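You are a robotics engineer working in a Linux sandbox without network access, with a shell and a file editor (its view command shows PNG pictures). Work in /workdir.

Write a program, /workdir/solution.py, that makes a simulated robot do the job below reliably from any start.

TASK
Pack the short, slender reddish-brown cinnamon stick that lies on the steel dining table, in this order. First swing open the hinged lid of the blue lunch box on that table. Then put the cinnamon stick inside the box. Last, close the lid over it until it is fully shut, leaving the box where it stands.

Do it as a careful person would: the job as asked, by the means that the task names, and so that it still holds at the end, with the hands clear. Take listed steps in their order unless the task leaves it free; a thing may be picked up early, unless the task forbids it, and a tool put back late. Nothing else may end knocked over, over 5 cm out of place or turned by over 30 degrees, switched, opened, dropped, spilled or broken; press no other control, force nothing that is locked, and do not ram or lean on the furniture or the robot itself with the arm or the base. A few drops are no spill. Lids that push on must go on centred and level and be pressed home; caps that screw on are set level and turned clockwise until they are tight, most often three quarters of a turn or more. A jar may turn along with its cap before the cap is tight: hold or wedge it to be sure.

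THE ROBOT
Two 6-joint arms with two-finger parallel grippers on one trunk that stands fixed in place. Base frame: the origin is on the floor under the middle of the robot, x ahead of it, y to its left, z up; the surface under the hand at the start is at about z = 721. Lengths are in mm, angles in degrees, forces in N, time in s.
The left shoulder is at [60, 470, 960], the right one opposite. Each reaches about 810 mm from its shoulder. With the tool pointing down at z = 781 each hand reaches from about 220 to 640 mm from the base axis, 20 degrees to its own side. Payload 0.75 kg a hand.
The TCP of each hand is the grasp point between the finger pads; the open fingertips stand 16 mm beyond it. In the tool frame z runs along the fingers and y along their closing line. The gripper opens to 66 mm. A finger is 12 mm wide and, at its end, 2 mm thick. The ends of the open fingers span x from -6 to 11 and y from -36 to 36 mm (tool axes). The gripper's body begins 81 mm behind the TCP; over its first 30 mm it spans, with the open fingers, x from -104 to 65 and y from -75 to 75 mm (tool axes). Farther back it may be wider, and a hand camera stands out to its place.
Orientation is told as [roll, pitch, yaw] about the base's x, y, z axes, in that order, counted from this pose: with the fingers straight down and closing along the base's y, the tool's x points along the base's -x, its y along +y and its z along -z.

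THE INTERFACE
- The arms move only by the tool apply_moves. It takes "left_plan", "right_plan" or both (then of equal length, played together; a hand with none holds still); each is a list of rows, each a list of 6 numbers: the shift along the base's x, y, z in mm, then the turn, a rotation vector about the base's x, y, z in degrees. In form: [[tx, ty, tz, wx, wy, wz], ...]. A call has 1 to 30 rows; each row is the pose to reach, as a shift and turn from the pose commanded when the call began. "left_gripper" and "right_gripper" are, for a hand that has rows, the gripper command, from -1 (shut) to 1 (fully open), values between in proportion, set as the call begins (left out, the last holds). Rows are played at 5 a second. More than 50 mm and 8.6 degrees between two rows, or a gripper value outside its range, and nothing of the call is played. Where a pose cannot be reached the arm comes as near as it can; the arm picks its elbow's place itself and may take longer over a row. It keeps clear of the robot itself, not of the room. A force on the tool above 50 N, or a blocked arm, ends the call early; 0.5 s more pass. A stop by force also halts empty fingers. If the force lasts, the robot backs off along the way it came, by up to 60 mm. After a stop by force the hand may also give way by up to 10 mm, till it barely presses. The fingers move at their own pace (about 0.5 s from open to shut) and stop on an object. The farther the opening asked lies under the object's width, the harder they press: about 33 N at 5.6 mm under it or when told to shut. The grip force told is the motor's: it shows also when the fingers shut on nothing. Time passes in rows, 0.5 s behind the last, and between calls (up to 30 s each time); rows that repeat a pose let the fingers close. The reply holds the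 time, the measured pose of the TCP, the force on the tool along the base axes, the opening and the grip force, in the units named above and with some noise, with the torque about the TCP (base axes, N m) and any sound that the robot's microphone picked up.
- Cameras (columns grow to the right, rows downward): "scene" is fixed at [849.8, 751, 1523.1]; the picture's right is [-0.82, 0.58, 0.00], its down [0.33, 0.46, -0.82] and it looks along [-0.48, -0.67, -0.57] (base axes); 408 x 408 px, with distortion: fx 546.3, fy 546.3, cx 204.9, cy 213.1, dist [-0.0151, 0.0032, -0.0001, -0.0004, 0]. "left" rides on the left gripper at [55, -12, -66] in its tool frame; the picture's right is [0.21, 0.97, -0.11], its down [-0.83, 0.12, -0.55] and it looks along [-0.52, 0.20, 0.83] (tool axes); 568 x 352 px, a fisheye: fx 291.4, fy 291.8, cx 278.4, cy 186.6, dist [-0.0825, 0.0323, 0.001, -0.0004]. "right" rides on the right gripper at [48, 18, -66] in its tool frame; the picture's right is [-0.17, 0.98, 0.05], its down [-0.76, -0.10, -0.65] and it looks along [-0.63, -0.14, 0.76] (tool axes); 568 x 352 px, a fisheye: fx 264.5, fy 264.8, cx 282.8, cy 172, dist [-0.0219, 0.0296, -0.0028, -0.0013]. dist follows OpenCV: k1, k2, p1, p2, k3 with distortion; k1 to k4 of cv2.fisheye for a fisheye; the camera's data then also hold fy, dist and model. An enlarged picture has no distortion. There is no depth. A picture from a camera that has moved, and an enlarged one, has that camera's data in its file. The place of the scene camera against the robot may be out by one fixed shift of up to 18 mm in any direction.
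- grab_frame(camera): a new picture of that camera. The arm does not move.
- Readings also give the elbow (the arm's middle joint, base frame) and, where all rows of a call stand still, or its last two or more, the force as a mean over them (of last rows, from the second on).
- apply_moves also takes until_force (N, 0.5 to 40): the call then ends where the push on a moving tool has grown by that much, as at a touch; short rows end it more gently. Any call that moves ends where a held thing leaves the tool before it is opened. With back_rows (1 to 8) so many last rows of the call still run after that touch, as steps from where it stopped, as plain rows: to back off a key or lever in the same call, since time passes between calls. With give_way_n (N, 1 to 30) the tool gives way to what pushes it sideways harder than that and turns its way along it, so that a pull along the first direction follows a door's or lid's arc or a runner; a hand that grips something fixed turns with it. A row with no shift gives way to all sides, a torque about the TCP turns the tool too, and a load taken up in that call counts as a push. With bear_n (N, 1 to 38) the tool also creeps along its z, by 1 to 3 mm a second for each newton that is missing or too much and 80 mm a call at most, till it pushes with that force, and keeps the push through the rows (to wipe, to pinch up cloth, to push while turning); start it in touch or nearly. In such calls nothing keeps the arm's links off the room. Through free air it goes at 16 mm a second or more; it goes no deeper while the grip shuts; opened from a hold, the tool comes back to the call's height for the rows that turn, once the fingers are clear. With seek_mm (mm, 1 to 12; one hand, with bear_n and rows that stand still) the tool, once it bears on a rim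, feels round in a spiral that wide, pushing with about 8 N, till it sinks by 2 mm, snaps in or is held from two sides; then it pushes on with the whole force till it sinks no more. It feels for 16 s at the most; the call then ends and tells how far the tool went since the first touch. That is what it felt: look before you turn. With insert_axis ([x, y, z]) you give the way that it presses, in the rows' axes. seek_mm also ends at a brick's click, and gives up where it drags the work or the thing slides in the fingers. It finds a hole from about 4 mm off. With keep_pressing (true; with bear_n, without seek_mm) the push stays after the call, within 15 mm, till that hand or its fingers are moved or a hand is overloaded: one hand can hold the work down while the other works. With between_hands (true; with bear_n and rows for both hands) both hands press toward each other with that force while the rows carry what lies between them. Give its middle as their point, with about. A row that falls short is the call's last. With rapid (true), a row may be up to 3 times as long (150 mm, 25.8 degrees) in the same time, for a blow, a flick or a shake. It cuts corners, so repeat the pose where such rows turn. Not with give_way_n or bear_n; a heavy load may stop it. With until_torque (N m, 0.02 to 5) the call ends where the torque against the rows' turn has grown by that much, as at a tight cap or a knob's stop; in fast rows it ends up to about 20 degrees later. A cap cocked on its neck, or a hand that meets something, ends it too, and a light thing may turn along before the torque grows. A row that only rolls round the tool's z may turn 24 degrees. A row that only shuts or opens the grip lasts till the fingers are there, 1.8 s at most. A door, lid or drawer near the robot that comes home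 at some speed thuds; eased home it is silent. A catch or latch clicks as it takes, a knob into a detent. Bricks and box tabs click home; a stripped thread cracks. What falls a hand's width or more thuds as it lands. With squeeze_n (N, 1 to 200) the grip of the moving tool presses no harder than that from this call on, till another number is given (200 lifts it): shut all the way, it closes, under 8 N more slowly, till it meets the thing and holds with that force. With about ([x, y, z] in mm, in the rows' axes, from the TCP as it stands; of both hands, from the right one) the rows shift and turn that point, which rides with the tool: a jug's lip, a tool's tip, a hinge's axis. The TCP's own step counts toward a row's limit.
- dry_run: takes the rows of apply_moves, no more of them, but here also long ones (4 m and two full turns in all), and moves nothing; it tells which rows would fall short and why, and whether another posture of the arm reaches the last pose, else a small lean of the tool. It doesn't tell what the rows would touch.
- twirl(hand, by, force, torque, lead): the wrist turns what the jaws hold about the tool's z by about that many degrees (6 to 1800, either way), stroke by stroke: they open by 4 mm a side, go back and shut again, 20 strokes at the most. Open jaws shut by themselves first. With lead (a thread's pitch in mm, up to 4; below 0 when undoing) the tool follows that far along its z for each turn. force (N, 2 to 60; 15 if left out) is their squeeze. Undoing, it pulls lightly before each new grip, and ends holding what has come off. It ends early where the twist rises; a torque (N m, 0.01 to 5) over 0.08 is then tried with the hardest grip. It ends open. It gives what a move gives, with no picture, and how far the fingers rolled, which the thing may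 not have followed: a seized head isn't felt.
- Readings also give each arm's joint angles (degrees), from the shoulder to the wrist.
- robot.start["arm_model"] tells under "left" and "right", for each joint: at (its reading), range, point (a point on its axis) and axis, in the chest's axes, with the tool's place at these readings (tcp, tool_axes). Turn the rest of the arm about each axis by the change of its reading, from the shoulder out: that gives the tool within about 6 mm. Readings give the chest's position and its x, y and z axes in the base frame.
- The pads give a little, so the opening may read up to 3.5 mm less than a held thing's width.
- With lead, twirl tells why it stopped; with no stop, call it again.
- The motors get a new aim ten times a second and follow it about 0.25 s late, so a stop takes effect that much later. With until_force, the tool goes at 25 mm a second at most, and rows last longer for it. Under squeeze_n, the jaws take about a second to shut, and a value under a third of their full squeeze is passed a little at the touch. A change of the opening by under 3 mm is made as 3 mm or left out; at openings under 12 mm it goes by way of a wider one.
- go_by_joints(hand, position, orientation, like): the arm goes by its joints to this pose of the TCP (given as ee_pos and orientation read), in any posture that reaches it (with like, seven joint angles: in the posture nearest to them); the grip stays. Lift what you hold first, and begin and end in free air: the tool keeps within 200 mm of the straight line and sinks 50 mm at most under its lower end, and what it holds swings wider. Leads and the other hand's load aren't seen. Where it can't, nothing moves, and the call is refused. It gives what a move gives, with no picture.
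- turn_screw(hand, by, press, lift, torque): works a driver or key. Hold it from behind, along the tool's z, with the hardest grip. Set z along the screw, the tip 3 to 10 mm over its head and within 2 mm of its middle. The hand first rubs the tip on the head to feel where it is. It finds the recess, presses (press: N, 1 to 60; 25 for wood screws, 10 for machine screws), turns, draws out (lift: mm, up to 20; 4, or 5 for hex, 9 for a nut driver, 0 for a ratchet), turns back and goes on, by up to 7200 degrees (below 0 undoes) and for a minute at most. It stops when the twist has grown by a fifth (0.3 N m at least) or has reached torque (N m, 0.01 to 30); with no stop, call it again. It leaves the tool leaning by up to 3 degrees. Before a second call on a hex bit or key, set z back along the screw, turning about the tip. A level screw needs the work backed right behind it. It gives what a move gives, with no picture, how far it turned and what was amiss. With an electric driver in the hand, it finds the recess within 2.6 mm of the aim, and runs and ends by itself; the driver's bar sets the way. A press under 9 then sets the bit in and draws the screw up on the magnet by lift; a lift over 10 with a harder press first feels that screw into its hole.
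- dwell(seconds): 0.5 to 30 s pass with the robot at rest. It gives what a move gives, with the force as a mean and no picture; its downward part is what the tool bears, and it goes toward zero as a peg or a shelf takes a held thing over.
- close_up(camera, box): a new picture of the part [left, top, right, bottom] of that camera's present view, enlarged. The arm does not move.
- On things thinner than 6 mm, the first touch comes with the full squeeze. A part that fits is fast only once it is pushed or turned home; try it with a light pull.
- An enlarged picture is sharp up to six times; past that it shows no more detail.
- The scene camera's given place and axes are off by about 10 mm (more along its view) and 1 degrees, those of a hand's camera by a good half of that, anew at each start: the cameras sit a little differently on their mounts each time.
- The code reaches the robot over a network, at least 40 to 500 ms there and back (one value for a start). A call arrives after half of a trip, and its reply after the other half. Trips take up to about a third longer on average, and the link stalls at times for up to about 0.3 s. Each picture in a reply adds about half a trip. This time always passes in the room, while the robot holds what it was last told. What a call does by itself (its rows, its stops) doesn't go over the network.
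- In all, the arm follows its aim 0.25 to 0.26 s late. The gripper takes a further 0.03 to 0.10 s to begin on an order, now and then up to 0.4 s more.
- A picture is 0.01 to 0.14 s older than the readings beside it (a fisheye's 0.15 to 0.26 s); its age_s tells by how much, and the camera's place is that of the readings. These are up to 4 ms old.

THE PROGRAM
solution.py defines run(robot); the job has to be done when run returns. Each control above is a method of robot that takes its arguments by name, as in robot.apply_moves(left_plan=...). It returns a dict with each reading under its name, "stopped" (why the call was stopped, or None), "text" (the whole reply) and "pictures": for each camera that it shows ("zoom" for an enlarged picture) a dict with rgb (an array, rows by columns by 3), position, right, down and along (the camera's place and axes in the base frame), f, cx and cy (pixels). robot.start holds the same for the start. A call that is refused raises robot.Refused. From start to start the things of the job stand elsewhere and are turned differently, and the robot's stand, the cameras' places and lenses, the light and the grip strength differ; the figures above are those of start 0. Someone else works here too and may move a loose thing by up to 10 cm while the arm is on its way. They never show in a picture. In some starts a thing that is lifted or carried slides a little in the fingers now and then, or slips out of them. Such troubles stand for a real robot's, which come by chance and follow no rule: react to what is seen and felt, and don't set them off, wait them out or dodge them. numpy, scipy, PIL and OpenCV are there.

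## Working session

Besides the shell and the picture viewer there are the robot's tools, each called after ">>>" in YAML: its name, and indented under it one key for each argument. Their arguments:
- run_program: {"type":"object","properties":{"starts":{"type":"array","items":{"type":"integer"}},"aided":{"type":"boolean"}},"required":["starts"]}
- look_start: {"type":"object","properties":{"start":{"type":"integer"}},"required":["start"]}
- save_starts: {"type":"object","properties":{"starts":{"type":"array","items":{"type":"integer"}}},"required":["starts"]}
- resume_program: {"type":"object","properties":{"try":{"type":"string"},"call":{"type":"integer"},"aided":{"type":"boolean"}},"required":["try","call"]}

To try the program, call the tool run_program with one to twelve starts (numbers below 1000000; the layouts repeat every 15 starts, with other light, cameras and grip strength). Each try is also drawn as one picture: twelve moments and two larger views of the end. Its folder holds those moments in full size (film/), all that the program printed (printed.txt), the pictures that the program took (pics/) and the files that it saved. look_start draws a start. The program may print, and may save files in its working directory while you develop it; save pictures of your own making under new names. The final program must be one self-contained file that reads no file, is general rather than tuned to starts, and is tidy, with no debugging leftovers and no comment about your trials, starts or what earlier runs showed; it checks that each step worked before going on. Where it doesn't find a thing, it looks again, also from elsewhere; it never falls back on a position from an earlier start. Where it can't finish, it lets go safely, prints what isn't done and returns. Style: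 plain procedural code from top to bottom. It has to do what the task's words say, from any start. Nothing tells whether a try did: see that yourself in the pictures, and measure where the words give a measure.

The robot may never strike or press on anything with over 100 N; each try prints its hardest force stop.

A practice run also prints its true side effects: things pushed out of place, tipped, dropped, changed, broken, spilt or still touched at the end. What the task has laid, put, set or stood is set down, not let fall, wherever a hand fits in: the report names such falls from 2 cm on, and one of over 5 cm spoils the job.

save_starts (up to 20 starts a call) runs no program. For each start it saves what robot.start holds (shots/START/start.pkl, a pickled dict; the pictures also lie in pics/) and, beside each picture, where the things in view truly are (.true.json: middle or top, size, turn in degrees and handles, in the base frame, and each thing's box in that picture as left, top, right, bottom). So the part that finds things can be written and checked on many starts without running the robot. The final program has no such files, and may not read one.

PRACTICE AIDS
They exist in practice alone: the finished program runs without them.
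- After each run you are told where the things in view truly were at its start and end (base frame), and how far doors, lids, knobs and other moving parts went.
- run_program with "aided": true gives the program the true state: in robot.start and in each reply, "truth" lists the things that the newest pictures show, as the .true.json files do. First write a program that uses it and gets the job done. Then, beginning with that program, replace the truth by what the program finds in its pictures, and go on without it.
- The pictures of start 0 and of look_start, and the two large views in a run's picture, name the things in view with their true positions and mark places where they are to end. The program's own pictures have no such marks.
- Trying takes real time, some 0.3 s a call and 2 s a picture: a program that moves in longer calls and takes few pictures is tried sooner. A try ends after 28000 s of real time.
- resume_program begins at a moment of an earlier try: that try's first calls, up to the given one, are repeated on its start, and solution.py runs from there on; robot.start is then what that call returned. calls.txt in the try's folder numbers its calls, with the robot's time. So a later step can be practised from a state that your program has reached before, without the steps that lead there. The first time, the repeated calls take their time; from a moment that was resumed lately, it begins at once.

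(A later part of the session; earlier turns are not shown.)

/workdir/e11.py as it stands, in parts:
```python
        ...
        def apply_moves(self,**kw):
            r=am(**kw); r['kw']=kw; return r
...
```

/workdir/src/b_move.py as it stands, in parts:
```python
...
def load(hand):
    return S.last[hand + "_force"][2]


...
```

View /workdir/pics/a.png

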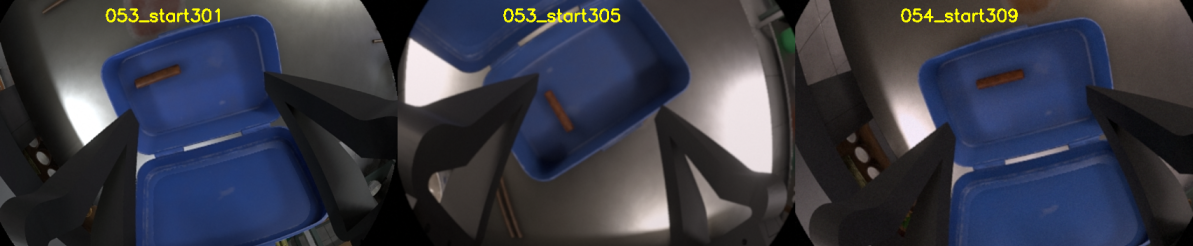

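>>> run_program:
  starts: [315,317,320,325,326,327]
  aided: true

```text
start 315: the program ran to its end; ended at 607 s after 287 calls; force stops 0; side effects: cinnamon quill broken; picture: runs/055_start315/film.png
truly, at the start (base frame, mm): lunch box lid middle [460.0, 25.0, 785.0], turned to -0.0 degrees (shut 0.0, open 105.0); cinnamon quill middle [290.0, 5.0, 728.0], turned 71.0 degrees; chopstick middle [371.0, 296.0, 724.0], turned 1.0 degrees; chopstick middle [370.0, 310.0, 724.0], turned 1.0 degrees; lunch box middle [460.0, 28.0, 742.0], turned -6.0 degrees; used rice bowl middle [301.0, 395.0, 748.0], turned -101.0 degrees; table drawer middle [357.0, 76.0, 624.0], slid to 0.0 (shut 0.0, open 255.0)
truly, at the end (base frame, mm): lunch box lid middle [460.0, 23.0, 785.0], turned to -0.0 degrees (shut 0.0, open 105.0); cinnamon quill middle [417.0, 11.0, 732.0], turned 83.0 degrees; used rice bowl middle [301.0, 395.0, 748.0], turned -101.0 degrees; chopstick middle [370.0, 310.0, 724.0], turned 1.0 degrees; chopstick middle [371.0, 296.0, 724.0], turned 1.0 degrees
truly, parts that move: lunch box lid turns from 0 (shut) to 105 (open) degrees: -0 at the start, -0 to 105 on the way, -0 at the end; table drawer slides from 0 (shut) to 255 (open) mm: 0 at the start, 0 to 0 on the way, 0 at the end
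Done: find the box and the stick
fault box 1 [ 37.  21.   0. -14.   0.   0.]
Setback: the box has been moved
Done: open the lid
Setback: the stick is not where it was
fault drop 0.31
Setback: FAULT drop
Done: lay the stick in the box
Done: shut the lid
Done: leave the box in its place

start 317: the program ran to its end; ended at 610 s after 295 calls; force stops 0; side effects: none; picture: runs/055_start317/film.png
truly, at the start (base frame, mm): lunch box lid middle [540.0, 90.0, 791.0], turned to -0.0 degrees (shut 0.0, open 105.0); cinnamon quill middle [339.0, 109.0, 727.0], turned -56.0 degrees; chopstick middle [400.0, 249.0, 724.0], turned 0.0 degrees; chopstick middle [400.0, 263.0, 724.0], turned 0.0 degrees; used rice bowl middle [435.0, 383.0, 748.0], turned -111.0 degrees; lunch box middle [541.0, 92.0, 744.0], turned -32.0 degrees
truly, at the end (base frame, mm): lunch box lid middle [549.0, 86.0, 791.0], turned to -0.0 degrees (shut 0.0, open 105.0); cinnamon quill middle [494.0, 95.0, 731.0], turned 27.0 degrees; lunch box top [551.0, 88.0, 726.0], turned -31.0 degrees; used rice bowl middle [435.0, 383.0, 748.0], turned -111.0 degrees; chopstick middle [400.0, 263.0, 724.0], turned 0.0 degrees; chopstick middle [400.0, 249.0, 724.0], turned 0.0 degrees
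truly, parts that move: lunch box lid turns from 0 (shut) to 105 (open) degrees: -0 at the start, -0 to 105 on the way, -0 at the end; table drawer slides from 0 (shut) to 255 (open) mm: 0 at the start, 0 to 0 on the way, 0 at the end
Done: find the box and the stick
fault box 2 [-35. -10.   0. -15.   0.   0.]
Setback: the box has been moved
Done: open the lid
Setback: the stick lies elsewhere now
fault drop 0.32
Setback: FAULT drop
Done: lay the stick in the box
Done: shut the lid
Done: leave the box in its place

start 320: the program ran to its end; ended at 834 s after 387 calls; force stops 1, the hardest at 50 N; side effects: cinnamon quill broken; lunch box was pushed out of place; picture: runs/055_start320/film.png
truly, at the start (base frame, mm): lunch box lid middle [499.0, 86.0, 783.0], turned to -0.0 degrees (shut 0.0, open 105.0); cinnamon quill middle [312.0, -42.0, 717.0], turned -89.0 degrees; chopstick middle [400.0, 225.0, 713.0], turned 6.0 degrees; chopstick middle [398.0, 239.0, 713.0], turned 6.0 degrees; lunch box middle [502.0, 87.0, 734.0], turned -61.0 degrees; used rice bowl middle [387.0, 366.0, 737.0], turned -91.0 degrees
truly, at the end (base frame, mm): lunch box lid middle [692.0, 103.0, 783.0], turned to -0.0 degrees (shut 0.0, open 105.0); cinnamon quill middle [605.0, 153.0, 714.0], turned 129.0 degrees; used rice bowl middle [387.0, 366.0, 737.0], turned -91.0 degrees; chopstick middle [398.0, 239.0, 713.0], turned 6.0 degrees; chopstick middle [400.0, 225.0, 713.0], turned 6.0 degrees
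truly, parts that move: lunch box lid turns from 0 (shut) to 105 (open) degrees: -0 at the start, -0 to 105 on the way, -0 at the end; table drawer slides from 0 (shut) to 255 (open) mm: 0 at the start, 0 to 0 on the way, 0 at the end; tea air pot pump slides from 0 (shut) to 25 (open) mm: -0 at the start, -0 to -0 on the way, -0 at the end
Done: find the box and the stick
fault box 1 [-39. -16.   0.  12.   0.   0.]
Setback: the box has been moved
Done: open the lid
Setback: the stick is not where it was
fault drop 0.53
Setback: FAULT drop
Setback: the stick is not where it was
Setback: stopped in row 6 (left hand): the held thing left the tool; the commanded pose is now the measured one
Setback: stopped in row 6 (left hand): the force on the tool passed its limit at 50 N (the readings are from after the stop); the commanded pose is now the measured one
Setback: no arm reaches the stick
Setback: no arm reaches the stick
Setback: no arm reaches the stick
Setback: no arm reaches the stick
Not done: lay the stick in the box
Not done: shut the lid
Not done: leave the box in its place

start 325: the program ran to its end; ended at 629 s after 265 calls; force stops 0; side effects: none; picture: runs/055_start325/film.png
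truly, at the start (base frame, mm): lunch box lid middle [543.0, -141.0, 797.0], turned to -0.0 degrees (shut 0.0, open 105.0); cinnamon quill middle [419.0, 64.0, 732.0], turned 134.0 degrees; chopstick middle [556.0, 163.0, 729.0], turned 6.0 degrees; chopstick middle [517.0, 262.0, 729.0], turned 1.0 degrees; table drawer middle [419.0, 87.0, 629.0], slid to 0.0 (shut 0.0, open 255.0); lunch box middle [546.0, -139.0, 749.0], turned -48.0 degrees; used rice bowl middle [510.0, 356.0, 752.0], turned -124.0 degrees
truly, at the end (base frame, mm): lunch box lid middle [545.0, -139.0, 797.0], turned to -0.0 degrees (shut 0.0, open 105.0); cinnamon quill middle [538.0, -117.0, 736.0], turned -93.0 degrees; lunch box top [547.0, -137.0, 730.0], turned -48.0 degrees; chopstick middle [517.0, 262.0, 729.0], turned 1.0 degrees; lunch box middle [547.0, -137.0, 749.0], turned -48.0 degrees; chopstick middle [556.0, 163.0, 729.0], turned 6.0 degrees
truly, parts that move: lunch box lid turns from 0 (shut) to 105 (open) degrees: -0 at the start, -0 to 105 on the way, -0 at the end; table drawer slides from 0 (shut) to 255 (open) mm: 0 at the start, 0 to 0 on the way, 0 at the end
Done: find the box and the stick
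fault box 2 [45. 33.  0. -9.  0.  0.]
Setback: the box has been moved
Done: open the lid
Setback: the stick is not where it was
fault drop 0.55
Setback: FAULT drop
Done: lay the stick in the box
Done: shut the lid
Done: leave the box in its place

start 326: the program ran to its end; ended at 448 s after 187 calls; force stops 0; side effects: none; picture: runs/055_start326/film.png
truly, at the start (base frame, mm): lunch box lid middle [499.0, -25.0, 785.0], turned to -0.0 degrees (shut 0.0, open 105.0); cinnamon quill middle [331.0, 141.0, 725.0], turned 64.0 degrees; chopstick middle [478.0, 206.0, 722.0], turned -5.0 degrees; chopstick middle [474.0, 241.0, 722.0], turned 3.0 degrees; lunch box middle [499.0, -23.0, 740.0], turned 0.0 degrees; used rice bowl middle [433.0, 348.0, 746.0], turned -72.0 degrees; table drawer middle [408.0, 102.0, 622.0], slid to 0.0 (shut 0.0, open 255.0)
truly, at the end (base frame, mm): lunch box lid middle [518.0, 72.0, 826.0], turned to 105.0 degrees (shut 0.0, open 105.0); cinnamon quill middle [388.0, 74.0, 725.0], turned 69.0 degrees; lunch box top [521.0, -38.0, 723.0], turned 2.0 degrees; used rice bowl middle [433.0, 348.0, 746.0], turned -72.0 degrees; chopstick middle [474.0, 241.0, 722.0], turned 3.0 degrees; chopstick middle [478.0, 206.0, 722.0], turned -5.0 degrees
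truly, parts that move: lunch box lid turns from 0 (shut) to 105 (open) degrees: -0 at the start, -0 to 105 on the way, 105 at the end; table drawer slides from 0 (shut) to 255 (open) mm: 0 at the start, 0 to 0 on the way, 0 at the end
Done: find the box and the stick
fault box 2 [26. 17.  0. 14.  0.  0.]
Setback: the box has been moved
Done: open the lid
Setback: the stick lies elsewhere now
fault drop 0.39
Setback: FAULT drop
Setback: no arm reaches the stick
Setback: no arm reaches the stick
Setback: no arm reaches the stick
Setback: no arm reaches the stick
Setback: no arm reaches the stick
Setback: no arm reaches the stick
Setback: no arm reaches the stick
Setback: no arm reaches the stick
Not done: lay the stick in the box
Not done: shut the lid
Not done: leave the box in its place

start 327: the program ran to its end; ended at 572 s after 265 calls; force stops 0; side effects: none; picture: runs/055_start327/film.png
truly, at the start (base frame, mm): lunch box lid middle [536.0, -102.0, 780.0], turned to -0.0 degrees (shut 0.0, open 105.0); cinnamon quill middle [321.0, -83.0, 717.0], turned -171.0 degrees; chopstick middle [459.0, 164.0, 713.0], turned -16.0 degrees; chopstick middle [458.0, 217.0, 713.0], turned -13.0 degrees; lunch box middle [538.0, -100.0, 733.0], turned -53.0 degrees; used rice bowl middle [552.0, 331.0, 737.0], turned -73.0 degrees
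truly, at the end (base frame, mm): lunch box lid middle [555.0, -93.0, 780.0], turned to -0.0 degrees (shut 0.0, open 105.0); cinnamon quill middle [553.0, -101.0, 721.0], turned 162.0 degrees; lunch box top [557.0, -92.0, 715.0], turned -48.0 degrees; chopstick middle [458.0, 217.0, 713.0], turned -13.0 degrees; used rice bowl middle [552.0, 331.0, 737.0], turned -73.0 degrees; chopstick middle [459.0, 164.0, 713.0], turned -16.0 degrees
truly, parts that move: lunch box lid turns from 0 (shut) to 105 (open) degrees: -0 at the start, -0 to 105 on the way, -0 at the end; table drawer slides from 0 (shut) to 255 (open) mm: 0 at the start, 0 to 0 on the way, 0 at the end
Done: find the box and the stick
fault box 1 [ 26. -34.   0.   4.   0.   0.]
Setback: the box has been moved
Done: open the lid
Setback: the stick lies elsewhere now
fault drop 0.11
Setback: FAULT drop
Done: lay the stick in the box
Done: shut the lid
Setback: no arm reaches the box's wall
Setback: no arm reaches the box's wall
Done: leave the box in its place
```

```bash
cd /workdir && cat sh.sh; awk '/PLAN the stick/{p=1} p' runs/055_start315/log.txt | grep -v "travel\|touch_down/" | sed 's/  */ /g; s/ d5 [-0-9.]*//g; s/ e \[[^]]*\]//; s/ q \[[^]]*\]//' | head -60 | cut -c1-170
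```

```text
#!/bin/bash
# compact log
sed -E 's/ +/ /g; s/\[ /[/g; s/ \]/]/g; s/\.0\b//g; s/\. / /g; s/\.\]/]/g' runs/$1/log.txt | grep -E "${2:-.}" | grep -vE "${3:-zzzz}"
PLAN the stick {'cost': 14.0, 'hand': 'left', 'take': (180, 0, 0), 'start': [63.0, 24.0, 104.0, -0.0, 52.0, 47.0], 'lay': (array([-50. , -12. , 14.8]), 0, 12, 0)}
SETBACK pack2 the stick is not where it was
#131 let_go/grip l [244 102 825] F [-4 11 4] 66.1 T [461. 25. -6. 105.] 0 
#132 let_go/grip r [ 329 -339 1062] F [ 3 0 -1] 66.1 T [461. 25. -6. 105.] 0 
check left True 0.72 [ 4.5 4.7 0. -0.1 -0.3 1.2] [ 1. -0.1 -0.6 -4. 0.5 -0.7]
stick [ 6. -1. -1.]
PLAN the stick {'cost': 16.0, 'hand': 'left', 'take': (180, 0, 0), 'start': [67.0, 36.0, 82.0, -0.0, 62.0, 47.0], 'lay': (array([-50. , -12. , 14.8]), 0, 12, 0)}
stick [ 9.9 -0.4 -1. ]
#145 take_stick/glide l [280 15 782] F [-7 15 4] 66.1 T [461. 25. -6. 105.] 0 [290.0, 5.0, 728.0]
stick [10.4 0.3 -1. ]
#147 take_stick/glide l [287 9 765] F [-8 15 6] 66.1 T [461. 25. -6. 105.] 0 [290.0, 5.0, 728.0]
#148 take_stick/grip l [287 8 765] F [-8 15 4] 36.1 T [461. 25. -6. 105.] 0 [290.0, 5.0, 728.0]
#149 settle/glide l [304 7 754] F [-11 18 3] 36.1 T [461. 25. -6. 105.] 0 [290.0, 5.0, 728.0]
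#150 settle/glide l [302 2 755] F [-8 15 4] 36.1 T [461. 25. -6. 105.] 0 [290.0, 5.0, 728.0]
#151 settle/glide l [304 5 754] F [ 4 -9 -2] 36.1 T [461. 25. -6. 105.] 0 [290.0, 5.0, 728.0]
#160 ease_off/bear_down l [307 2 745] F [-6 10 3] 36.1 T [461. 25. -6. 105.] 0 [290.0, 5.0, 728.0]
#161 ease_off/bear_down l [308 0 746] F [-10 16 3] 36.1 T [461. 25. -6. 105.] 0 [290.0, 5.0, 728.0]
#162 ease_off/bear_down l [309 -2 746] F [ 2 -2 1] 36.1 T [461. 25. -6. 105.] 0 [290.0, 5.0, 728.0]
#163 take_stick/grip l [309 -1 745] F [0 1 0] 9.9 3.9 T [461. 25. -6. 105.] 0 [289.0, 2.0, 728.0]
#164 take_stick/glide l [307 3 757] F [ 9 -14 -8] 9.9 4.1 T [461. 25. -6. 105.] 0 [287.0, 6.0, 739.0]
#165 carry2/glide l [309 0 806] F [ 0 1 -9] 9.9 3.2 T [461. 25. -6. 105.] 0 [289.0, 3.0, 789.0]
#166 lay_stick/carry2 l [343 5 810] F [-11 17 3] 9.9 3.5 T [461. 25. -6. 105.] 0 [323.0, 6.0, 791.0]
#167 carry2/grip l [344 4 810] F [-12 19 2] 24.7 T [461. 25. -6. 105.] 0 [323.0, 5.0, 728.0]
#168 carry2/grip l [344 4 810] F [-9 16 1] 0.0 15.3 T [461. 25. -6. 105.] 0 [323.0, 5.0, 728.0]
SETBACK pack2 FAULT drop
#169 let_go/grip l [344 4 810] F [-10 16 1] 0.0 15.3 T [461. 25. -6. 105.] 0 
#170 let_go/grip r [ 329 -338 1062] F [ 1 0 -5] 66.1 T [461. 25. -6. 105.] 0 
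check left True 0.68 [ 4.3 4.6 0.2 0.1 -0.3 0.4] [ 1. -0.1 -0.6 -4. 0.3 -0.8]
stick [ 6.6 1. -0.8]
PLAN the stick {'cost': 15.0, 'hand': 'left', 'take': (0, -10, 0), 'start': [60.0, 44.0, 67.0, -8.0, 63.0, -133.0], 'lay': (array([-50., -12., 10.]), 180, -10, 0)}
stick [-0.6 3.7 -0.8]
#194 take_stick/glide l [331 6 787] F [ 2 -4 6] 66.1 T [461. 25. -6. 105.] 0 [323.0, 5.0, 728.0]
stick [ 0.5 2.4 -0.8]
#196 take_stick/glide l [328 6 768] F [ 2 -4 4] 66.1 T [461. 25. -6. 105.] 0 [323.0, 5.0, 728.0]
#197 take_stick/grip l [328 6 767] F [0 0 4] 36.1 T [461. 25. -6. 105.] 0 [323.0, 5.0, 728.0]
#198 settle/glide l [318 9 755] F [ 2 -4 5] 36.1 T [461. 25. -6. 105.] 0 [323.0, 5.0, 728.0]
#207 ease_off/bear_down l [320 5 744] F [-7 14 4] 36.1 T [461. 25. -6. 105.] 0 [323.0, 5.0, 728.0]
#208 ease_off/bear_down l [321 5 744] F [-6 12 4] 36.1 T [461. 25. -6. 105.] 0 [323.0, 5.0, 728.0]
#209 ease_off/bear_down l [322 2 746] F [-1 2 3] 36.1 T [461. 25. -6. 105.] 0 [323.0, 5.0, 728.0]
#210 ease_off/bear_down l [322 2 746] F [-3 7 2] 36.1 T [461. 25. -6. 105.] 0 [323.0, 5.0, 728.0]
#211 take_stick/grip l [322 2 746] F [-7 14 2] 8.4 4.4 T [461. 25. -6. 105.] 0 [321.0, -1.0, 728.0]
#212 take_stick/glide l [320 4 758] F [ 4 -11 -9] 8.4 4.3 T [461. 25. -6. 105.] 0 [319.0, 1.0, 740.0]
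#213 carry/glide l [321 1 802] F [ 0 1 -8] 8.4 4.8 T [461. 25. -6. 105.] 0 [320.0, -2.0, 783.0]
#214 carry2/carry l [409 21 803] F [-14 17 1] 8.4 4.8 T [461. 25. -6. 105.] 0 [407.0, 18.0, 783.0]
#215 settle/glide l [410 27 758] F [-7 8 5] 8.4 5.1 T [461. 25. -6. 105.] 0 [409.0, 24.0, 739.0]
#216 settle/glide l [411 20 761] F [-12 18 3] 8.4 4.7 T [461. 25. -6. 105.] 0 [409.0, 17.0, 741.0]
#217 settle/glide l [411 23 758] F [ 11 -16 -4] 8.4 4.8 T [461. 25. -6. 105.] 0 [410.0, 20.0, 739.0]
#229 ease_off/bear_down l [416 19 748] F [-11 13 5] 8.4 5.1 T [461. 25. -6. 105.] 0 [414.0, 16.0, 732.0]
#230 ease_off/bear_down l [418 17 750] F [-8 13 2] 8.4 4.4 T [461. 25. -6. 105.] 0 [416.0, 15.0, 734.0]
#231 ease_off/bear_down l [419 16 752] F [-1 2 2] 8.4 4.8 T [461. 25. -6. 105.] 0 [417.0, 13.0, 736.0]
#232 ease_off/bear_down l [419 14 753] F [ 4 -7 0] 8.4 4.3 T [461. 25. -6. 105.] 0 [418.0, 11.0, 736.0]
#233 set_down/grip l [420 15 753] F [-6 8 0] 28.5 T [461. 25. -6. 105.] 0 [418.0, 11.0, 732.0]
#234 set_down/glide l [420 15 807] F [ 0 2 -8] 28.5 T [461. 25. -6. 105.] 0 [418.0, 11.0, 732.0]
#235 set_down/grip l [419 14 808] F [ 0 0 -7] 66.1 T [461. 25. -6. 105.] 0 [418.0, 11.0, 732.0]
check left True 0.79 [ 6.8 5.9 0.1 -0.2 -0.3 0.1] [ 1. 0. -0.5 -4.1 0.4 -0.7]
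check right True 0.8 [ 5.4 5.2 -0. -0.2 -0.3 0. ] [-0.7 -0.5 0.1 2.7 -1.5 -5.3]
LID 105.01 105.0
PLAN the lid's rim {'hand': 'left', 'spot': (-92.5, -58.5, 45), 'lower': 1, 'shut': (20, 50), 'wide': (0, 0), 'cost': 7.0}
check left True 0.87 [ 4.8 6.6 -0.8 -0.4 -0. -1.3] [ 1. 0.4 -0.4 -4. 0.5 -0.9]
#253 settle/glide l [361 170 901] F [-8 8 4] 66.1 T [461. 25. -6. 105.] 0 
```

View /workdir/runs/055_start320/film.png

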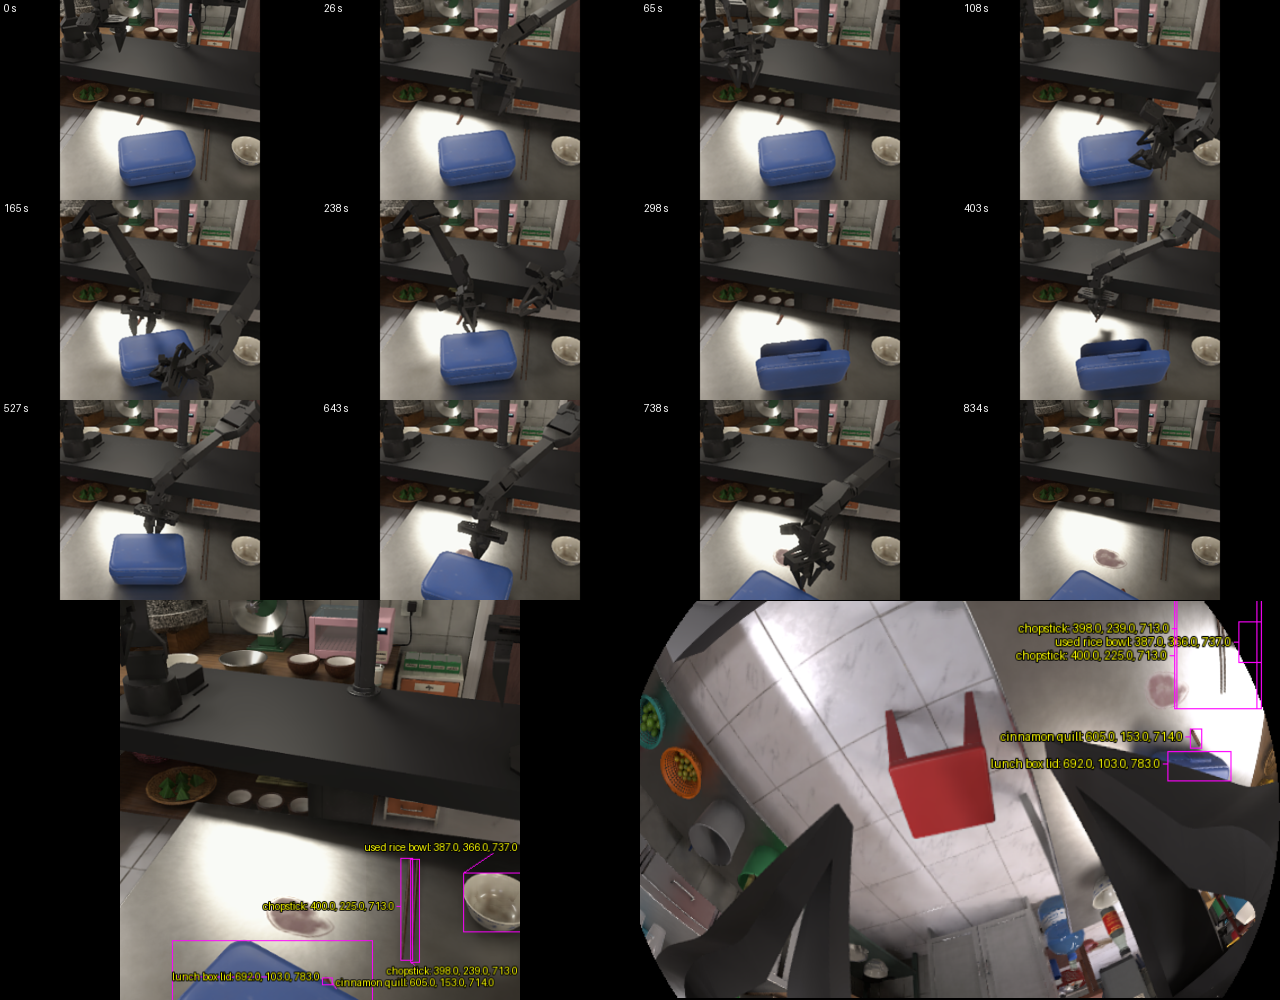

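```bash
cd /workdir && cat > t_q.py <<'EOF'
import pickle,sys
L=pickle.load(open(f'runs/{sys.argv[1]}/log.pkl','rb')); last=None
for k,(n,kw,r,_,st) in enumerate(L):
    for t in r.get('truth',[]):
        if t['name']=='cinnamon quill' and 'tilt' in t:
            d={a:b for a,b in t.items() if a not in('name','box','boxes')}
            if d!=last: print(k,str(d)[:260],[x for x in r['text'].split('\n') if 'heard' in x])
            last=d
EOF
python3 t_q.py 055_start315; for r in runs/05[1-5]*; do echo -n "${r:5} "; grep "take_stick/grip" $r/log.txt | sed 's/.*F \[[^]]*\] //; s/ T .*//' | grep -v "^3[56]" | tr '\n' '|'; done; echo
```

```text
0 {'centre': [290.0, 5.0, 728.0], 'size': [12.0, 57.0, 12.0], 'yaw': 71.0, 'tilt': 0, 'foot_top_z': [721.0, 734.0]} []
163 {'centre': [289.0, 2.0, 728.0], 'size': [12.0, 57.0, 12.0], 'yaw': 71.0, 'tilt': 1, 'foot_top_z': [721.0, 734.0]} []
164 {'centre': [287.0, 6.0, 739.0], 'size': [12.0, 57.0, 12.0], 'yaw': 71.0, 'tilt': 0, 'foot_top_z': [733.0, 746.0]} []
165 {'centre': [289.0, 3.0, 789.0], 'size': [12.0, 57.0, 12.0], 'yaw': 71.0, 'tilt': 0, 'foot_top_z': [782.0, 795.0]} []
166 {'centre': [323.0, 6.0, 791.0], 'size': [12.0, 57.0, 12.0], 'yaw': 75.0, 'tilt': 4, 'foot_top_z': [783.0, 799.0]} []
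167 {'centre': [323.0, 5.0, 728.0], 'size': [12.0, 57.0, 12.0], 'yaw': 75.0, 'tilt': 0, 'foot_top_z': [722.0, 734.0]} []
211 {'centre': [321.0, -1.0, 728.0], 'size': [12.0, 57.0, 12.0], 'yaw': 73.0, 'tilt': 0, 'foot_top_z': [722.0, 734.0]} []
212 {'centre': [319.0, 1.0, 740.0], 'size': [12.0, 57.0, 12.0], 'yaw': 73.0, 'tilt': 1, 'foot_top_z': [733.0, 746.0]} []
213 {'centre': [320.0, -2.0, 783.0], 'size': [12.0, 57.0, 12.0], 'yaw': 73.0, 'tilt': 0, 'foot_top_z': [776.0, 789.0]} []
214 {'centre': [407.0, 18.0, 783.0], 'size': [12.0, 57.0, 12.0], 'yaw': 84.0, 'tilt': 1, 'foot_top_z': [777.0, 790.0]} []
215 {'centre': [409.0, 24.0, 739.0], 'size': [12.0, 57.0, 12.0], 'yaw': 84.0, 'tilt': 2, 'foot_top_z': [732.0, 745.0]} []
216 {'centre': [409.0, 17.0, 741.0], 'size': [12.0, 57.0, 12.0], 'yaw': 84.0, 'tilt': 1, 'foot_top_z': [735.0, 748.0]} []
217 {'centre': [410.0, 20.0, 739.0], 'size': [12.0, 57.0, 12.0], 'yaw': 84.0, 'tilt': 1, 'foot_top_z': [732.0, 745.0]} []
218 {'centre': [410.0, 21.0, 737.0], 'size': [12.0, 57.0, 12.0], 'yaw': 84.0, 'tilt': 1, 'foot_top_z': [730.0, 744.0]} []
219 {'centre': [410.0, 21.0, 734.0], 'size': [12.0, 57.0, 12.0], 'yaw': 84.0, 'tilt': 1, 'foot_top_z': [728.0, 741.0]} []
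220 {'centre': [410.0, 22.0, 732.0], 'size': [12.0, 57.0, 12.0], 'yaw': 84.0, 'tilt': 1, 'foot_top_z': [725.0, 738.0]} []
222 {'centre': [411.0, 20.0, 732.0], 'size': [12.0, 57.0, 12.0], 'yaw': 84.0, 'tilt': 1, 'foot_top_z': [725.0, 738.0]} []
224 {'centre': [411.0, 20.0, 732.0], 'size': [12.0, 57.0, 12.0], 'yaw': 84.0, 'tilt': 0, 'foot_top_z': [725.0, 738.0]} []
226 {'centre': [412.0, 19.0, 732.0], 'size': [12.0, 57.0, 12.0], 'yaw': 84.0, 'tilt': 0, 'foot_top_z': [725.0, 738.0]} []
228 {'centre': [412.0, 18.0, 732.0], 'size': [12.0, 57.0, 12.0], 'yaw': 84.0, 'tilt': 0, 'foot_top_z': [725.0, 738.0]} []
229 {'centre': [414.0, 16.0, 732.0], 'size': [12.0, 57.0, 12.0], 'yaw': 84.0, 'tilt': 1, 'foot_top_z': [725.0, 738.0]} []
230 {'centre': [416.0, 15.0, 734.0], 'size': [12.0, 57.0, 12.0], 'yaw': 84.0, 'tilt': 1, 'foot_top_z': [727.0, 741.0]} []
231 {'centre': [417.0, 13.0, 736.0], 'size': [12.0, 57.0, 12.0], 'yaw': 84.0, 'tilt': 1, 'foot_top_z': [729.0, 743.0]} []
232 {'centre': [418.0, 11.0, 736.0], 'size': [12.0, 57.0, 12.0], 'yaw': 84.0, 'tilt': 2, 'foot_top_z': [729.0, 743.0]} []
233 {'centre': [418.0, 11.0, 732.0], 'size': [12.0, 57.0, 12.0], 'yaw': 83.0, 'tilt': 0, 'foot_top_z': [725.0, 738.0]} []
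280 {'centre': [417.0, 11.0, 732.0], 'size': [12.0, 57.0, 12.0], 'yaw': 83.0, 'tilt': 0, 'foot_top_z': [725.0, 738.0]} []
051_start109 051_start154 11.7 2.7 |051_start156 10.1 8.9 |051_start157 10.7 11.0 |051_start160 10.5 5.7 |051_start162 12.3 4.1 |051_start163 12.2 4.7 |051_start164 10.6 6.3 |052_start109 9.6 4.5 |052_start169 9.5 7.1 |052_start171 9.9 12.2 |052_start172 11.2 8.5 |052_start173 12.5 5.2 |052_start174 10.8 11.3 |052_start178 12.0 6.1 |052_start179 8.0 6.2 |053_start300 11.6 8.5 |053_start301 12.0 5.7 |053_start302 10.3 9.7 |053_start303 10.5 11.4 |053_start304 11.0 10.5 |053_start305 10.4 4.1 |053_start306 10.2 12.9 |053_start307 10.9 11.0 |054_start308 12.1 7.1 |054_start309 10.9 8.5 |054_start310 11.0 10.6 |054_start311 11.6 6.5 |054_start312 11.3 6.0 |054_start313 11.9 3.2 |054_start314 8.9 3.8 |055_start315 9.9 3.9 |8.4 4.4 |055_start317 10.3 4.6 |9.5 6.4 |055_start320 9.0 5.4 |8.3 6.8 |9.0 6.1 |9.7 4.4 |055_start325 11.2 6.1 |055_start326 11.2 11.5 |055_start327 12.0 3.3 |12.0 3.2 |
```

```bash
cd /workdir && awk '/FAULT drop/{p=1} p' runs/055_start320/log.txt | grep -v "travel" | sed 's/  */ /g; s/ d5 [-0-9.]*//g; s/ e \[[^]]*\]//; s/ q \[[^]]*\]//' | head -48 | cut -c1-170
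```

```text
SETBACK pack2 FAULT drop
#183 let_go/grip l [414 40 793] F [ 11 -15 -7] 0.4 T [510. 95. -64. 105.] 0 
#184 let_go/grip r [ 330 -340 1063] F [9 5 3] 65.9 T [510. 95. -64. 105.] 0 
check left True 0.81 [ 4.3 0.6 1.8 0.4 -1.6 -1. ] [-0.9 -0.1 -0.5 1.9 0.3 -0.4]
stick [ 6.8 -5. 1.8]
PLAN the stick {'cost': 13.0, 'hand': 'left', 'take': (180, 10, 0), 'start': [58.0, 38.0, 83.0, -10.0, 54.0, 60.0], 'lay': (array([-25., -12., 10.]), 60, 10, 0)}
SETBACK pack2 the stick is not where it was
#199 let_go/grip l [351 57 808] F [ 10 -16 -4] 65.9 T [510. 95. -64. 105.] 0 
#200 let_go/grip r [ 329 -341 1064] F [12 7 3] 65.9 T [510. 95. -64. 105.] 0 
check left True 0.8 [ 4.5 0.2 1.8 0.4 -1.6 -0.1] [-0.9 -0.2 -0.4 2.1 0.6 -0.5]
stick [ 1.7 -5.1 1.8]
PLAN the stick {'cost': 12.0, 'hand': 'left', 'take': (0, -10, 0), 'start': [51.0, 47.0, 62.0, -8.0, 64.0, -132.0], 'lay': (array([-25., -12., 10.]), 240, -10, 0)}
stick [-1.4 -1.2 1.8]
#215 take_stick/glide l [421 54 777] F [ 3 -3 4] 65.9 T [510. 95. -64. 105.] 0 [411.0, 54.0, 716.0]
stick [-0.7 -1.6 1.8]
#217 take_stick/glide l [422 50 775] F [ 4 -3 22] 65.9 T [511. 93. -64. 105.] 0 [411.0, 54.0, 716.0]
#218 take_stick/grip l [424 50 775] F [ 1 3 19] 36.4 T [512. 79. -62. 105.] 0 [411.0, 54.0, 716.0]
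#219 settle/glide l [393 51 731] F [ 0 -4 10] 36.0 T [512. 76. -68. 2.9] 22 [402.0, 51.0, 716.0]
#220 settle/glide l [407 59 735] F [ 1 -2 -8] 36.0 T [511. 71. -73. 2.6] 0 [402.0, 51.0, 716.0]
#221 settle/glide l [406 54 745] F [ 13 -18 -9] 36.0 T [511. 71. -73. 2.6] 0 [402.0, 51.0, 716.0]
#222 touch_down/bear_down l [407 53 745] F [ 1 -2 -2] 36.0 T [511. 71. -73. 2.6] 0 [402.0, 51.0, 716.0]
#223 touch_down/bear_down l [408 51 745] F [ 4 -3 2] 36.0 T [511. 71. -73. 2.6] 0 [402.0, 51.0, 716.0]
#224 touch_down/bear_down l [408 51 745] F [-9 14 6] 36.0 T [511. 71. -73. 2.6] 0 [402.0, 51.0, 716.0]
#225 touch_down/bear_down l [407 51 744] F [-10 14 6] 36.0 T [511. 71. -73. 2.6] 0 [402.0, 51.0, 716.0]
#226 touch_down/bear_down l [407 52 742] F [-8 13 5] 36.0 T [511. 71. -73. 2.6] 0 [402.0, 51.0, 716.0]
#227 touch_down/bear_down l [407 52 741] F [-8 12 5] 36.0 T [511. 71. -73. 2.6] 0 [402.0, 51.0, 716.0]
#228 touch_down/bear_down l [407 52 739] F [-8 10 6] 36.0 T [511. 71. -73. 2.6] 0 [402.0, 51.0, 716.0]
#229 touch_down/bear_down l [407 52 736] F [-9 14 7] 36.0 T [511. 71. -73. 2.6] 0 [402.0, 51.0, 716.0]
#230 touch_down/bear_down l [408 51 736] F [-7 8 7] 36.0 T [512. 71. -72. 2.6] 0 [402.0, 51.0, 716.0]
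#231 touch_down/bear_down l [408 50 735] F [-5 8 8] 36.0 T [512. 71. -72. 2.5] 0 [402.0, 51.0, 716.0]
#232 touch_down/bear_down l [407 50 732] F [-9 12 8] 36.0 T [512. 71. -72. 2.5] 0 [402.0, 51.0, 716.0]
#233 touch_down/bear_down l [407 50 731] F [-12 17 10] 36.4 1.6 T [513. 70. -72. 2.6] 0 [402.0, 51.0, 716.0]
#234 touch_down/bear_down l [407 50 731] F [-15 21 15] 36.7 3.2 T [513. 70. -72. 2.6] 0 [402.0, 51.0, 716.0]
#235 ease_off/bear_down l [410 46 733] F [-9 12 5] 36.0 T [515. 69. -72. 2.6] 0 [402.0, 51.0, 716.0]
#236 ease_off/bear_down l [411 44 735] F [-9 13 2] 36.0 T [516. 69. -72. 2.6] 0 [402.0, 51.0, 716.0]
#237 take_stick/grip l [411 44 735] F [-3 4 1] 8.3 6.8 T [516. 69. -72. 2.6] 0 [402.0, 47.0, 717.0]
#238 take_stick/glide l [409 46 745] F [ 9 -14 -10] 8.3 6.7 T [516. 69. -72. 2.6] 0 [400.0, 49.0, 727.0]
#239 carry/glide l [412 43 794] F [ 4 -5 -9] 8.3 6.5 T [516. 69. -72. 2.6] 0 [402.0, 45.0, 776.0]
#240 carry2/carry l [485 113 798] F [-16 13 3] 8.3 5.8 T [584. 101. -92. 2.6] 0 [475.0, 115.0, 781.0]
#241 settle/glide l [488 114 754] F [ 4 -2 4] 8.3 6.3 T [586. 101. -92. 2.6] 0 [478.0, 116.0, 736.0]
#242 settle/glide l [481 117 746] F [-15 13 4] 8.3 6.5 T [586. 101. -92. 2.6] 0 [471.0, 119.0, 729.0]
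#243 settle/glide l [487 114 751] F [-6 5 -1] 8.3 6.0 T [586. 101. -92. 2.6] 0 [477.0, 116.0, 733.0]
#244 touch_down/bear_down l [488 113 751] F [-13 11 4] 8.3 6.5 T [586. 101. -92. 2.6] 0 [478.0, 115.0, 734.0]
#245 touch_down/bear_down l [487 114 746] F [-15 13 3] 8.3 7.0 T [586. 101. -92. 2.6] 0 [478.0, 116.0, 728.0]
#246 touch_down/bear_down l [487 114 743] F [-15 13 5] 8.3 6.6 T [586. 101. -92. 2.6] 0 [478.0, 116.0, 725.0]
#247 touch_down/bear_down l [487 115 742] F [-10 9 6] 8.3 6.1 T [586. 101. -92. 2.6] 0 [478.0, 117.0, 724.0]
#248 touch_down/bear_down l [487 115 740] F [-6 6 4] 8.3 6.4 T [586. 101. -92. 2.6] 0 [478.0, 116.0, 723.0]
#249 touch_down/bear_down l [487 115 738] F [-8 7 6] 8.3 6.3 T [586. 101. -92. 2.6] 0 [477.0, 117.0, 720.0]
```

```bash
cd /workdir && echo 'def run(robot): pass' > solution.py; sed -n '166,171p;211,214p' runs/055_start315/calls.txt | cut -c1-200
```

```text
166 364.3 s apply_moves
167 367.9 s apply_moves
168 372.5 s apply_moves
169 375.9 s apply_moves
170 379.2 s apply_moves
171 383.4 s apply_moves
211 451.1 s apply_moves
212 453.2 s apply_moves
213 455.4 s apply_moves
214 457.8 s apply_moves
```

>>> resume_program:
  try: "055_start315"
  call: 170
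  aided: true

```text
start 315: the program ran to its end; ended at 379 s after 0 calls; force stops 0; side effects: none; picture: runs/056_start315/film.png
truly, at the start (base frame, mm): lunch box lid middle [460.0, 25.0, 785.0], turned to -0.0 degrees (shut 0.0, open 105.0); cinnamon quill middle [290.0, 5.0, 728.0], turned 71.0 degrees; chopstick middle [371.0, 296.0, 724.0], turned 1.0 degrees; chopstick middle [370.0, 310.0, 724.0], turned 1.0 degrees; lunch box middle [460.0, 28.0, 742.0], turned -6.0 degrees; used rice bowl middle [301.0, 395.0, 748.0], turned -101.0 degrees; table drawer middle [357.0, 76.0, 624.0], slid to 0.0 (shut 0.0, open 255.0)
truly, at the end (base frame, mm): lunch box lid middle [472.0, 131.0, 826.0], turned to 105.0 degrees (shut 0.0, open 105.0); cinnamon quill middle [323.0, 5.0, 728.0], turned 75.0 degrees; lunch box top [461.0, 25.0, 725.0], turned -6.0 degrees; lunch box middle [461.0, 25.0, 742.0], turned -6.0 degrees; table drawer middle [357.0, 76.0, 624.0], slid to 0.0 (shut 0.0, open 255.0); chopstick middle [371.0, 296.0, 724.0], turned 1.0 degrees; chopstick middle [370.0, 310.0, 724.0], turned 1.0 degrees; used rice bowl middle [301.0, 395.0, 748.0], turned -101.0 degrees
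truly, parts that move: lunch box lid turns from 0 (shut) to 105 (open) degrees: -0 at the start, -0 to 105 on the way, 105 at the end; table drawer slides from 0 (shut) to 255 (open) mm: 0 at the start, 0 to 0 on the way, 0 at the end
```

>>> resume_program:
  try: "055_start315"
  call: 213
  aided: true

```text
start 315: the program ran to its end; ended at 455 s after 0 calls; force stops 0; side effects: cinnamon quill broken; cinnamon quill is still touched; picture: runs/057_start315/film.png
truly, at the start (base frame, mm): lunch box lid middle [460.0, 25.0, 785.0], turned to -0.0 degrees (shut 0.0, open 105.0); cinnamon quill middle [290.0, 5.0, 728.0], turned 71.0 degrees; chopstick middle [371.0, 296.0, 724.0], turned 1.0 degrees; chopstick middle [370.0, 310.0, 724.0], turned 1.0 degrees; lunch box middle [460.0, 28.0, 742.0], turned -6.0 degrees; used rice bowl middle [301.0, 395.0, 748.0], turned -101.0 degrees; table drawer middle [357.0, 76.0, 624.0], slid to 0.0 (shut 0.0, open 255.0)
truly, at the end (base frame, mm): lunch box lid middle [472.0, 131.0, 826.0], turned to 105.0 degrees (shut 0.0, open 105.0); cinnamon quill middle [320.0, -2.0, 783.0], turned 73.0 degrees; lunch box top [461.0, 25.0, 725.0], turned -6.0 degrees; lunch box middle [461.0, 25.0, 742.0], turned -6.0 degrees; table drawer middle [357.0, 76.0, 624.0], slid to 0.0 (shut 0.0, open 255.0); chopstick middle [371.0, 296.0, 724.0], turned 1.0 degrees; chopstick middle [370.0, 310.0, 724.0], turned 1.0 degrees; used rice bowl middle [301.0, 395.0, 748.0], turned -101.0 degrees
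truly, parts that move: lunch box lid turns from 0 (shut) to 105 (open) degrees: -0 at the start, -0 to 105 on the way, 105 at the end; table drawer slides from 0 (shut) to 255 (open) mm: 0 at the start, 0 to 0 on the way, 0 at the end
```

>>> resume_program:
  try: "055_start315"
  call: 210
  aided: true

```text
start 315: the program ran to its end; ended at 446 s after 0 calls; force stops 0; side effects: none; picture: runs/058_start315/film.png
truly, at the start (base frame, mm): lunch box lid middle [460.0, 25.0, 785.0], turned to -0.0 degrees (shut 0.0, open 105.0); cinnamon quill middle [290.0, 5.0, 728.0], turned 71.0 degrees; chopstick middle [371.0, 296.0, 724.0], turned 1.0 degrees; chopstick middle [370.0, 310.0, 724.0], turned 1.0 degrees; lunch box middle [460.0, 28.0, 742.0], turned -6.0 degrees; used rice bowl middle [301.0, 395.0, 748.0], turned -101.0 degrees; table drawer middle [357.0, 76.0, 624.0], slid to 0.0 (shut 0.0, open 255.0)
truly, at the end (base frame, mm): lunch box lid middle [472.0, 131.0, 826.0], turned to 105.0 degrees (shut 0.0, open 105.0); cinnamon quill middle [323.0, 5.0, 728.0], turned 75.0 degrees; lunch box top [461.0, 25.0, 725.0], turned -6.0 degrees; table drawer middle [357.0, 76.0, 624.0], slid to 0.0 (shut 0.0, open 255.0); lunch box middle [461.0, 25.0, 742.0], turned -6.0 degrees; chopstick middle [371.0, 296.0, 724.0], turned 1.0 degrees; chopstick middle [370.0, 310.0, 724.0], turned 1.0 degrees; used rice bowl middle [301.0, 395.0, 748.0], turned -101.0 degrees
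truly, parts that move: lunch box lid turns from 0 (shut) to 105 (open) degrees: -0 at the start, -0 to 105 on the way, 105 at the end; table drawer slides from 0 (shut) to 255 (open) mm: 0 at the start, 0 to 0 on the way, 0 at the end
```

```bash
cd /workdir && cat > solution.py <<'EOF'
def run(robot):
    def g(op, n, **kw):
        r = robot.apply_moves(left_plan=[[0]*6]*n, left_gripper=op/33-1, **kw)
        print(op, kw, r['time_s'], r['left_opening'], r['left_finger_force'], [x for x in r['text'].split('\n') if 'heard' in x])
    g(0, 14, squeeze_n=5)
EOF
python3 - <<'EOF'
import pickle
L=pickle.load(open('/workdir/runs/055_start315/log.pkl','rb'))
for k in (163,211):
    print({a:b for a,b in L[k][1].items() if 'plan' not in a}); print(L[k][2]['text'][:900])
EOF
```

```text
{'squeeze_n': 5, 'left_gripper': -1.0}
time_s: 358.4
left_ee_pos: [306.1, -0.5, 742.7]
left_orientation: [-3.5, 1.7, -14.9]
left_force: [0.4, 1.0, 0.9]
left_mean force: [0.26, -0.2, 1.31]
left_wrist_torque: [-0.12, 0.03, 0.0]
left_opening: 9.9
left_finger_force: 3.9
left_joint angles: [61.0, 51.4, 0.0, 70.5, 4.3, 56.8, 43.8]
left_elbow: [192.0, 232.1, 1101.1]
right_ee_pos: [329.2, -344.4, 1060.4]
right_orientation: [-2.9, 0.0, -3.8]
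right_force: [4.6, 0.5, -1.3]
right_mean force: [3.55, 0.7, -1.25]
right_wrist_torque: [0.14, -0.06, 0.04]
right_opening: 66.1
right_finger_force: 0.1
right_joint angles: [26.7, -10.9, 0.0, 102.0, -2.5, 90.3, 30.5]
right_elbow: [62.1, -468.9, 1266.1]
left joints allow a turn about the tool's z of: [220.0, -130.0]
chest position: [-0.1, 0.0, 960.1]
chest axes: [[1.0, 0.0, 0.0], [0.0, 1.0, 0.0], [0.0, 0.0, 1.0]]
{'squeeze_n': 5, 'left_gripper': -1.0}
time_s: 451.1
left_ee_pos: [318.9, 5.4, 741.6]
left_orientation: [3.2, 8.4, 167.8]
left_force: [-7.6, 14.5, 2.6]
left_mean force: [-4.71, 8.97, 1.63]
left_wrist_torque: [-0.39, -0.08, 0.01]
left_opening: 8.4
left_finger_force: 4.4
left_joint angles: [62.5, 48.0, 0.0, 78.3, -6.2, 46.0, -125.9]
left_elbow: [181.0, 237.0, 1116.9]
right_ee_pos: [328.9, -344.0, 1060.6]
right_orientation: [-2.9, 0.0, -3.8]
right_force: [1.3, -0.5, -5.5]
right_mean force: [0.97, -0.57, -4.63]
right_wrist_torque: [0.23, -0.28, 0.04]
right_opening: 66.1
right_finger_force: 0.1
right_joint angles: [26.8, -10.9, 0.0, 102.0, -2.5, 90.4, 30.5]
right_elbow: [62.1, -468.9, 1266.1]
left joints allow a turn about the tool's z of: [50.0, -300.0]
chest position: [-0.1, 0.0, 960.1]
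chest axes: [[1.0, 0.0, 0.0], [0.0, 1.0, 0.0], [0.0, 0.0, 1.0]]
```

>>> resume_program:
  try: "055_start315"
  call: 210
  aided: true

```text
start 315: the program ran to its end; ended at 451 s after 1 calls; force stops 0; side effects: cinnamon quill broken; cinnamon quill is still touched; picture: runs/059_start315/film.png
truly, at the start (base frame, mm): lunch box lid middle [460.0, 25.0, 785.0], turned to -0.0 degrees (shut 0.0, open 105.0); cinnamon quill middle [290.0, 5.0, 728.0], turned 71.0 degrees; chopstick middle [371.0, 296.0, 724.0], turned 1.0 degrees; chopstick middle [370.0, 310.0, 724.0], turned 1.0 degrees; lunch box middle [460.0, 28.0, 742.0], turned -6.0 degrees; used rice bowl middle [301.0, 395.0, 748.0], turned -101.0 degrees; table drawer middle [357.0, 76.0, 624.0], slid to 0.0 (shut 0.0, open 255.0)
truly, at the end (base frame, mm): lunch box lid middle [472.0, 131.0, 826.0], turned to 105.0 degrees (shut 0.0, open 105.0); cinnamon quill middle [321.0, -1.0, 728.0], turned 73.0 degrees; lunch box top [461.0, 25.0, 725.0], turned -6.0 degrees; table drawer middle [357.0, 76.0, 624.0], slid to 0.0 (shut 0.0, open 255.0); lunch box middle [461.0, 25.0, 742.0], turned -6.0 degrees; chopstick middle [371.0, 296.0, 724.0], turned 1.0 degrees; chopstick middle [370.0, 310.0, 724.0], turned 1.0 degrees; used rice bowl middle [301.0, 395.0, 748.0], turned -101.0 degrees
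truly, parts that move: lunch box lid turns from 0 (shut) to 105 (open) degrees: -0 at the start, -0 to 105 on the way, 105 at the end; table drawer slides from 0 (shut) to 255 (open) mm: 0 at the start, 0 to 0 on the way, 0 at the end
0 {'squeeze_n': 5} 451.1 8.4 4.9 []
```

```bash
cd /workdir && cat > x_g.py <<'EOF'
def run(robot):
    def g(op, n, dz=0, **kw):
        r = robot.apply_moves(left_plan=[[0,0,dz*(k+1)/n,0,0,0] for k in range(n)], left_gripper=op/33-1, **kw)
        print(op, kw, r['time_s'], r['left_opening'], r['left_finger_force'], r['left_ee_pos'], [t['centre'] for t in r['truth'] if t['name']=='cinnamon quill'][:1], r['stopped'] or '')
EOF
(cat x_g.py; echo "    g(0, 14, squeeze_n=3); g(0, 10, 60)") > solution.py
```

```text
(no output)
```

>>> resume_program:
  try: "055_start315"
  call: 210
  aided: true

```text
start 315: the program ran to its end; ended at 454 s after 2 calls; force stops 0; side effects: cinnamon quill broken; cinnamon quill is still touched; picture: runs/060_start315/film.png
truly, at the start (base frame, mm): lunch box lid middle [460.0, 25.0, 785.0], turned to -0.0 degrees (shut 0.0, open 105.0); cinnamon quill middle [290.0, 5.0, 728.0], turned 71.0 degrees; chopstick middle [371.0, 296.0, 724.0], turned 1.0 degrees; chopstick middle [370.0, 310.0, 724.0], turned 1.0 degrees; lunch box middle [460.0, 28.0, 742.0], turned -6.0 degrees; used rice bowl middle [301.0, 395.0, 748.0], turned -101.0 degrees; table drawer middle [357.0, 76.0, 624.0], slid to 0.0 (shut 0.0, open 255.0)
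truly, at the end (base frame, mm): lunch box lid middle [472.0, 131.0, 826.0], turned to 105.0 degrees (shut 0.0, open 105.0); cinnamon quill middle [320.0, 3.0, 770.0], turned 73.0 degrees; lunch box top [461.0, 25.0, 725.0], turned -6.0 degrees; lunch box middle [461.0, 25.0, 742.0], turned -6.0 degrees; table drawer middle [357.0, 76.0, 624.0], slid to 0.0 (shut 0.0, open 255.0); chopstick middle [371.0, 296.0, 724.0], turned 1.0 degrees; chopstick middle [370.0, 310.0, 724.0], turned 1.0 degrees; used rice bowl middle [301.0, 395.0, 748.0], turned -101.0 degrees
truly, parts that move: lunch box lid turns from 0 (shut) to 105 (open) degrees: -0 at the start, -0 to 105 on the way, 105 at the end; table drawer slides from 0 (shut) to 255 (open) mm: 0 at the start, 0 to 0 on the way, 0 at the end
0 {'squeeze_n': 3} 451.1 6.5 19.7 [319.3, 4.0, 741.7] [[321.0, -2.0, 728.0]] 
0 {} 453.6 6.5 20.2 [317.6, 8.6, 783.7] [[320.0, 3.0, 770.0]]
```

```bash
cd /workdir && (cat x_g.py; echo "    g(0, 1, squeeze_n=1.5); g(0,1); g(0,14); g(0,5,squeeze_n=3); g(0,5,squeeze_n=5); g(0,5,squeeze_n=7); g(0, 10, 60)") > solution.py
```

```text
(no output)
```

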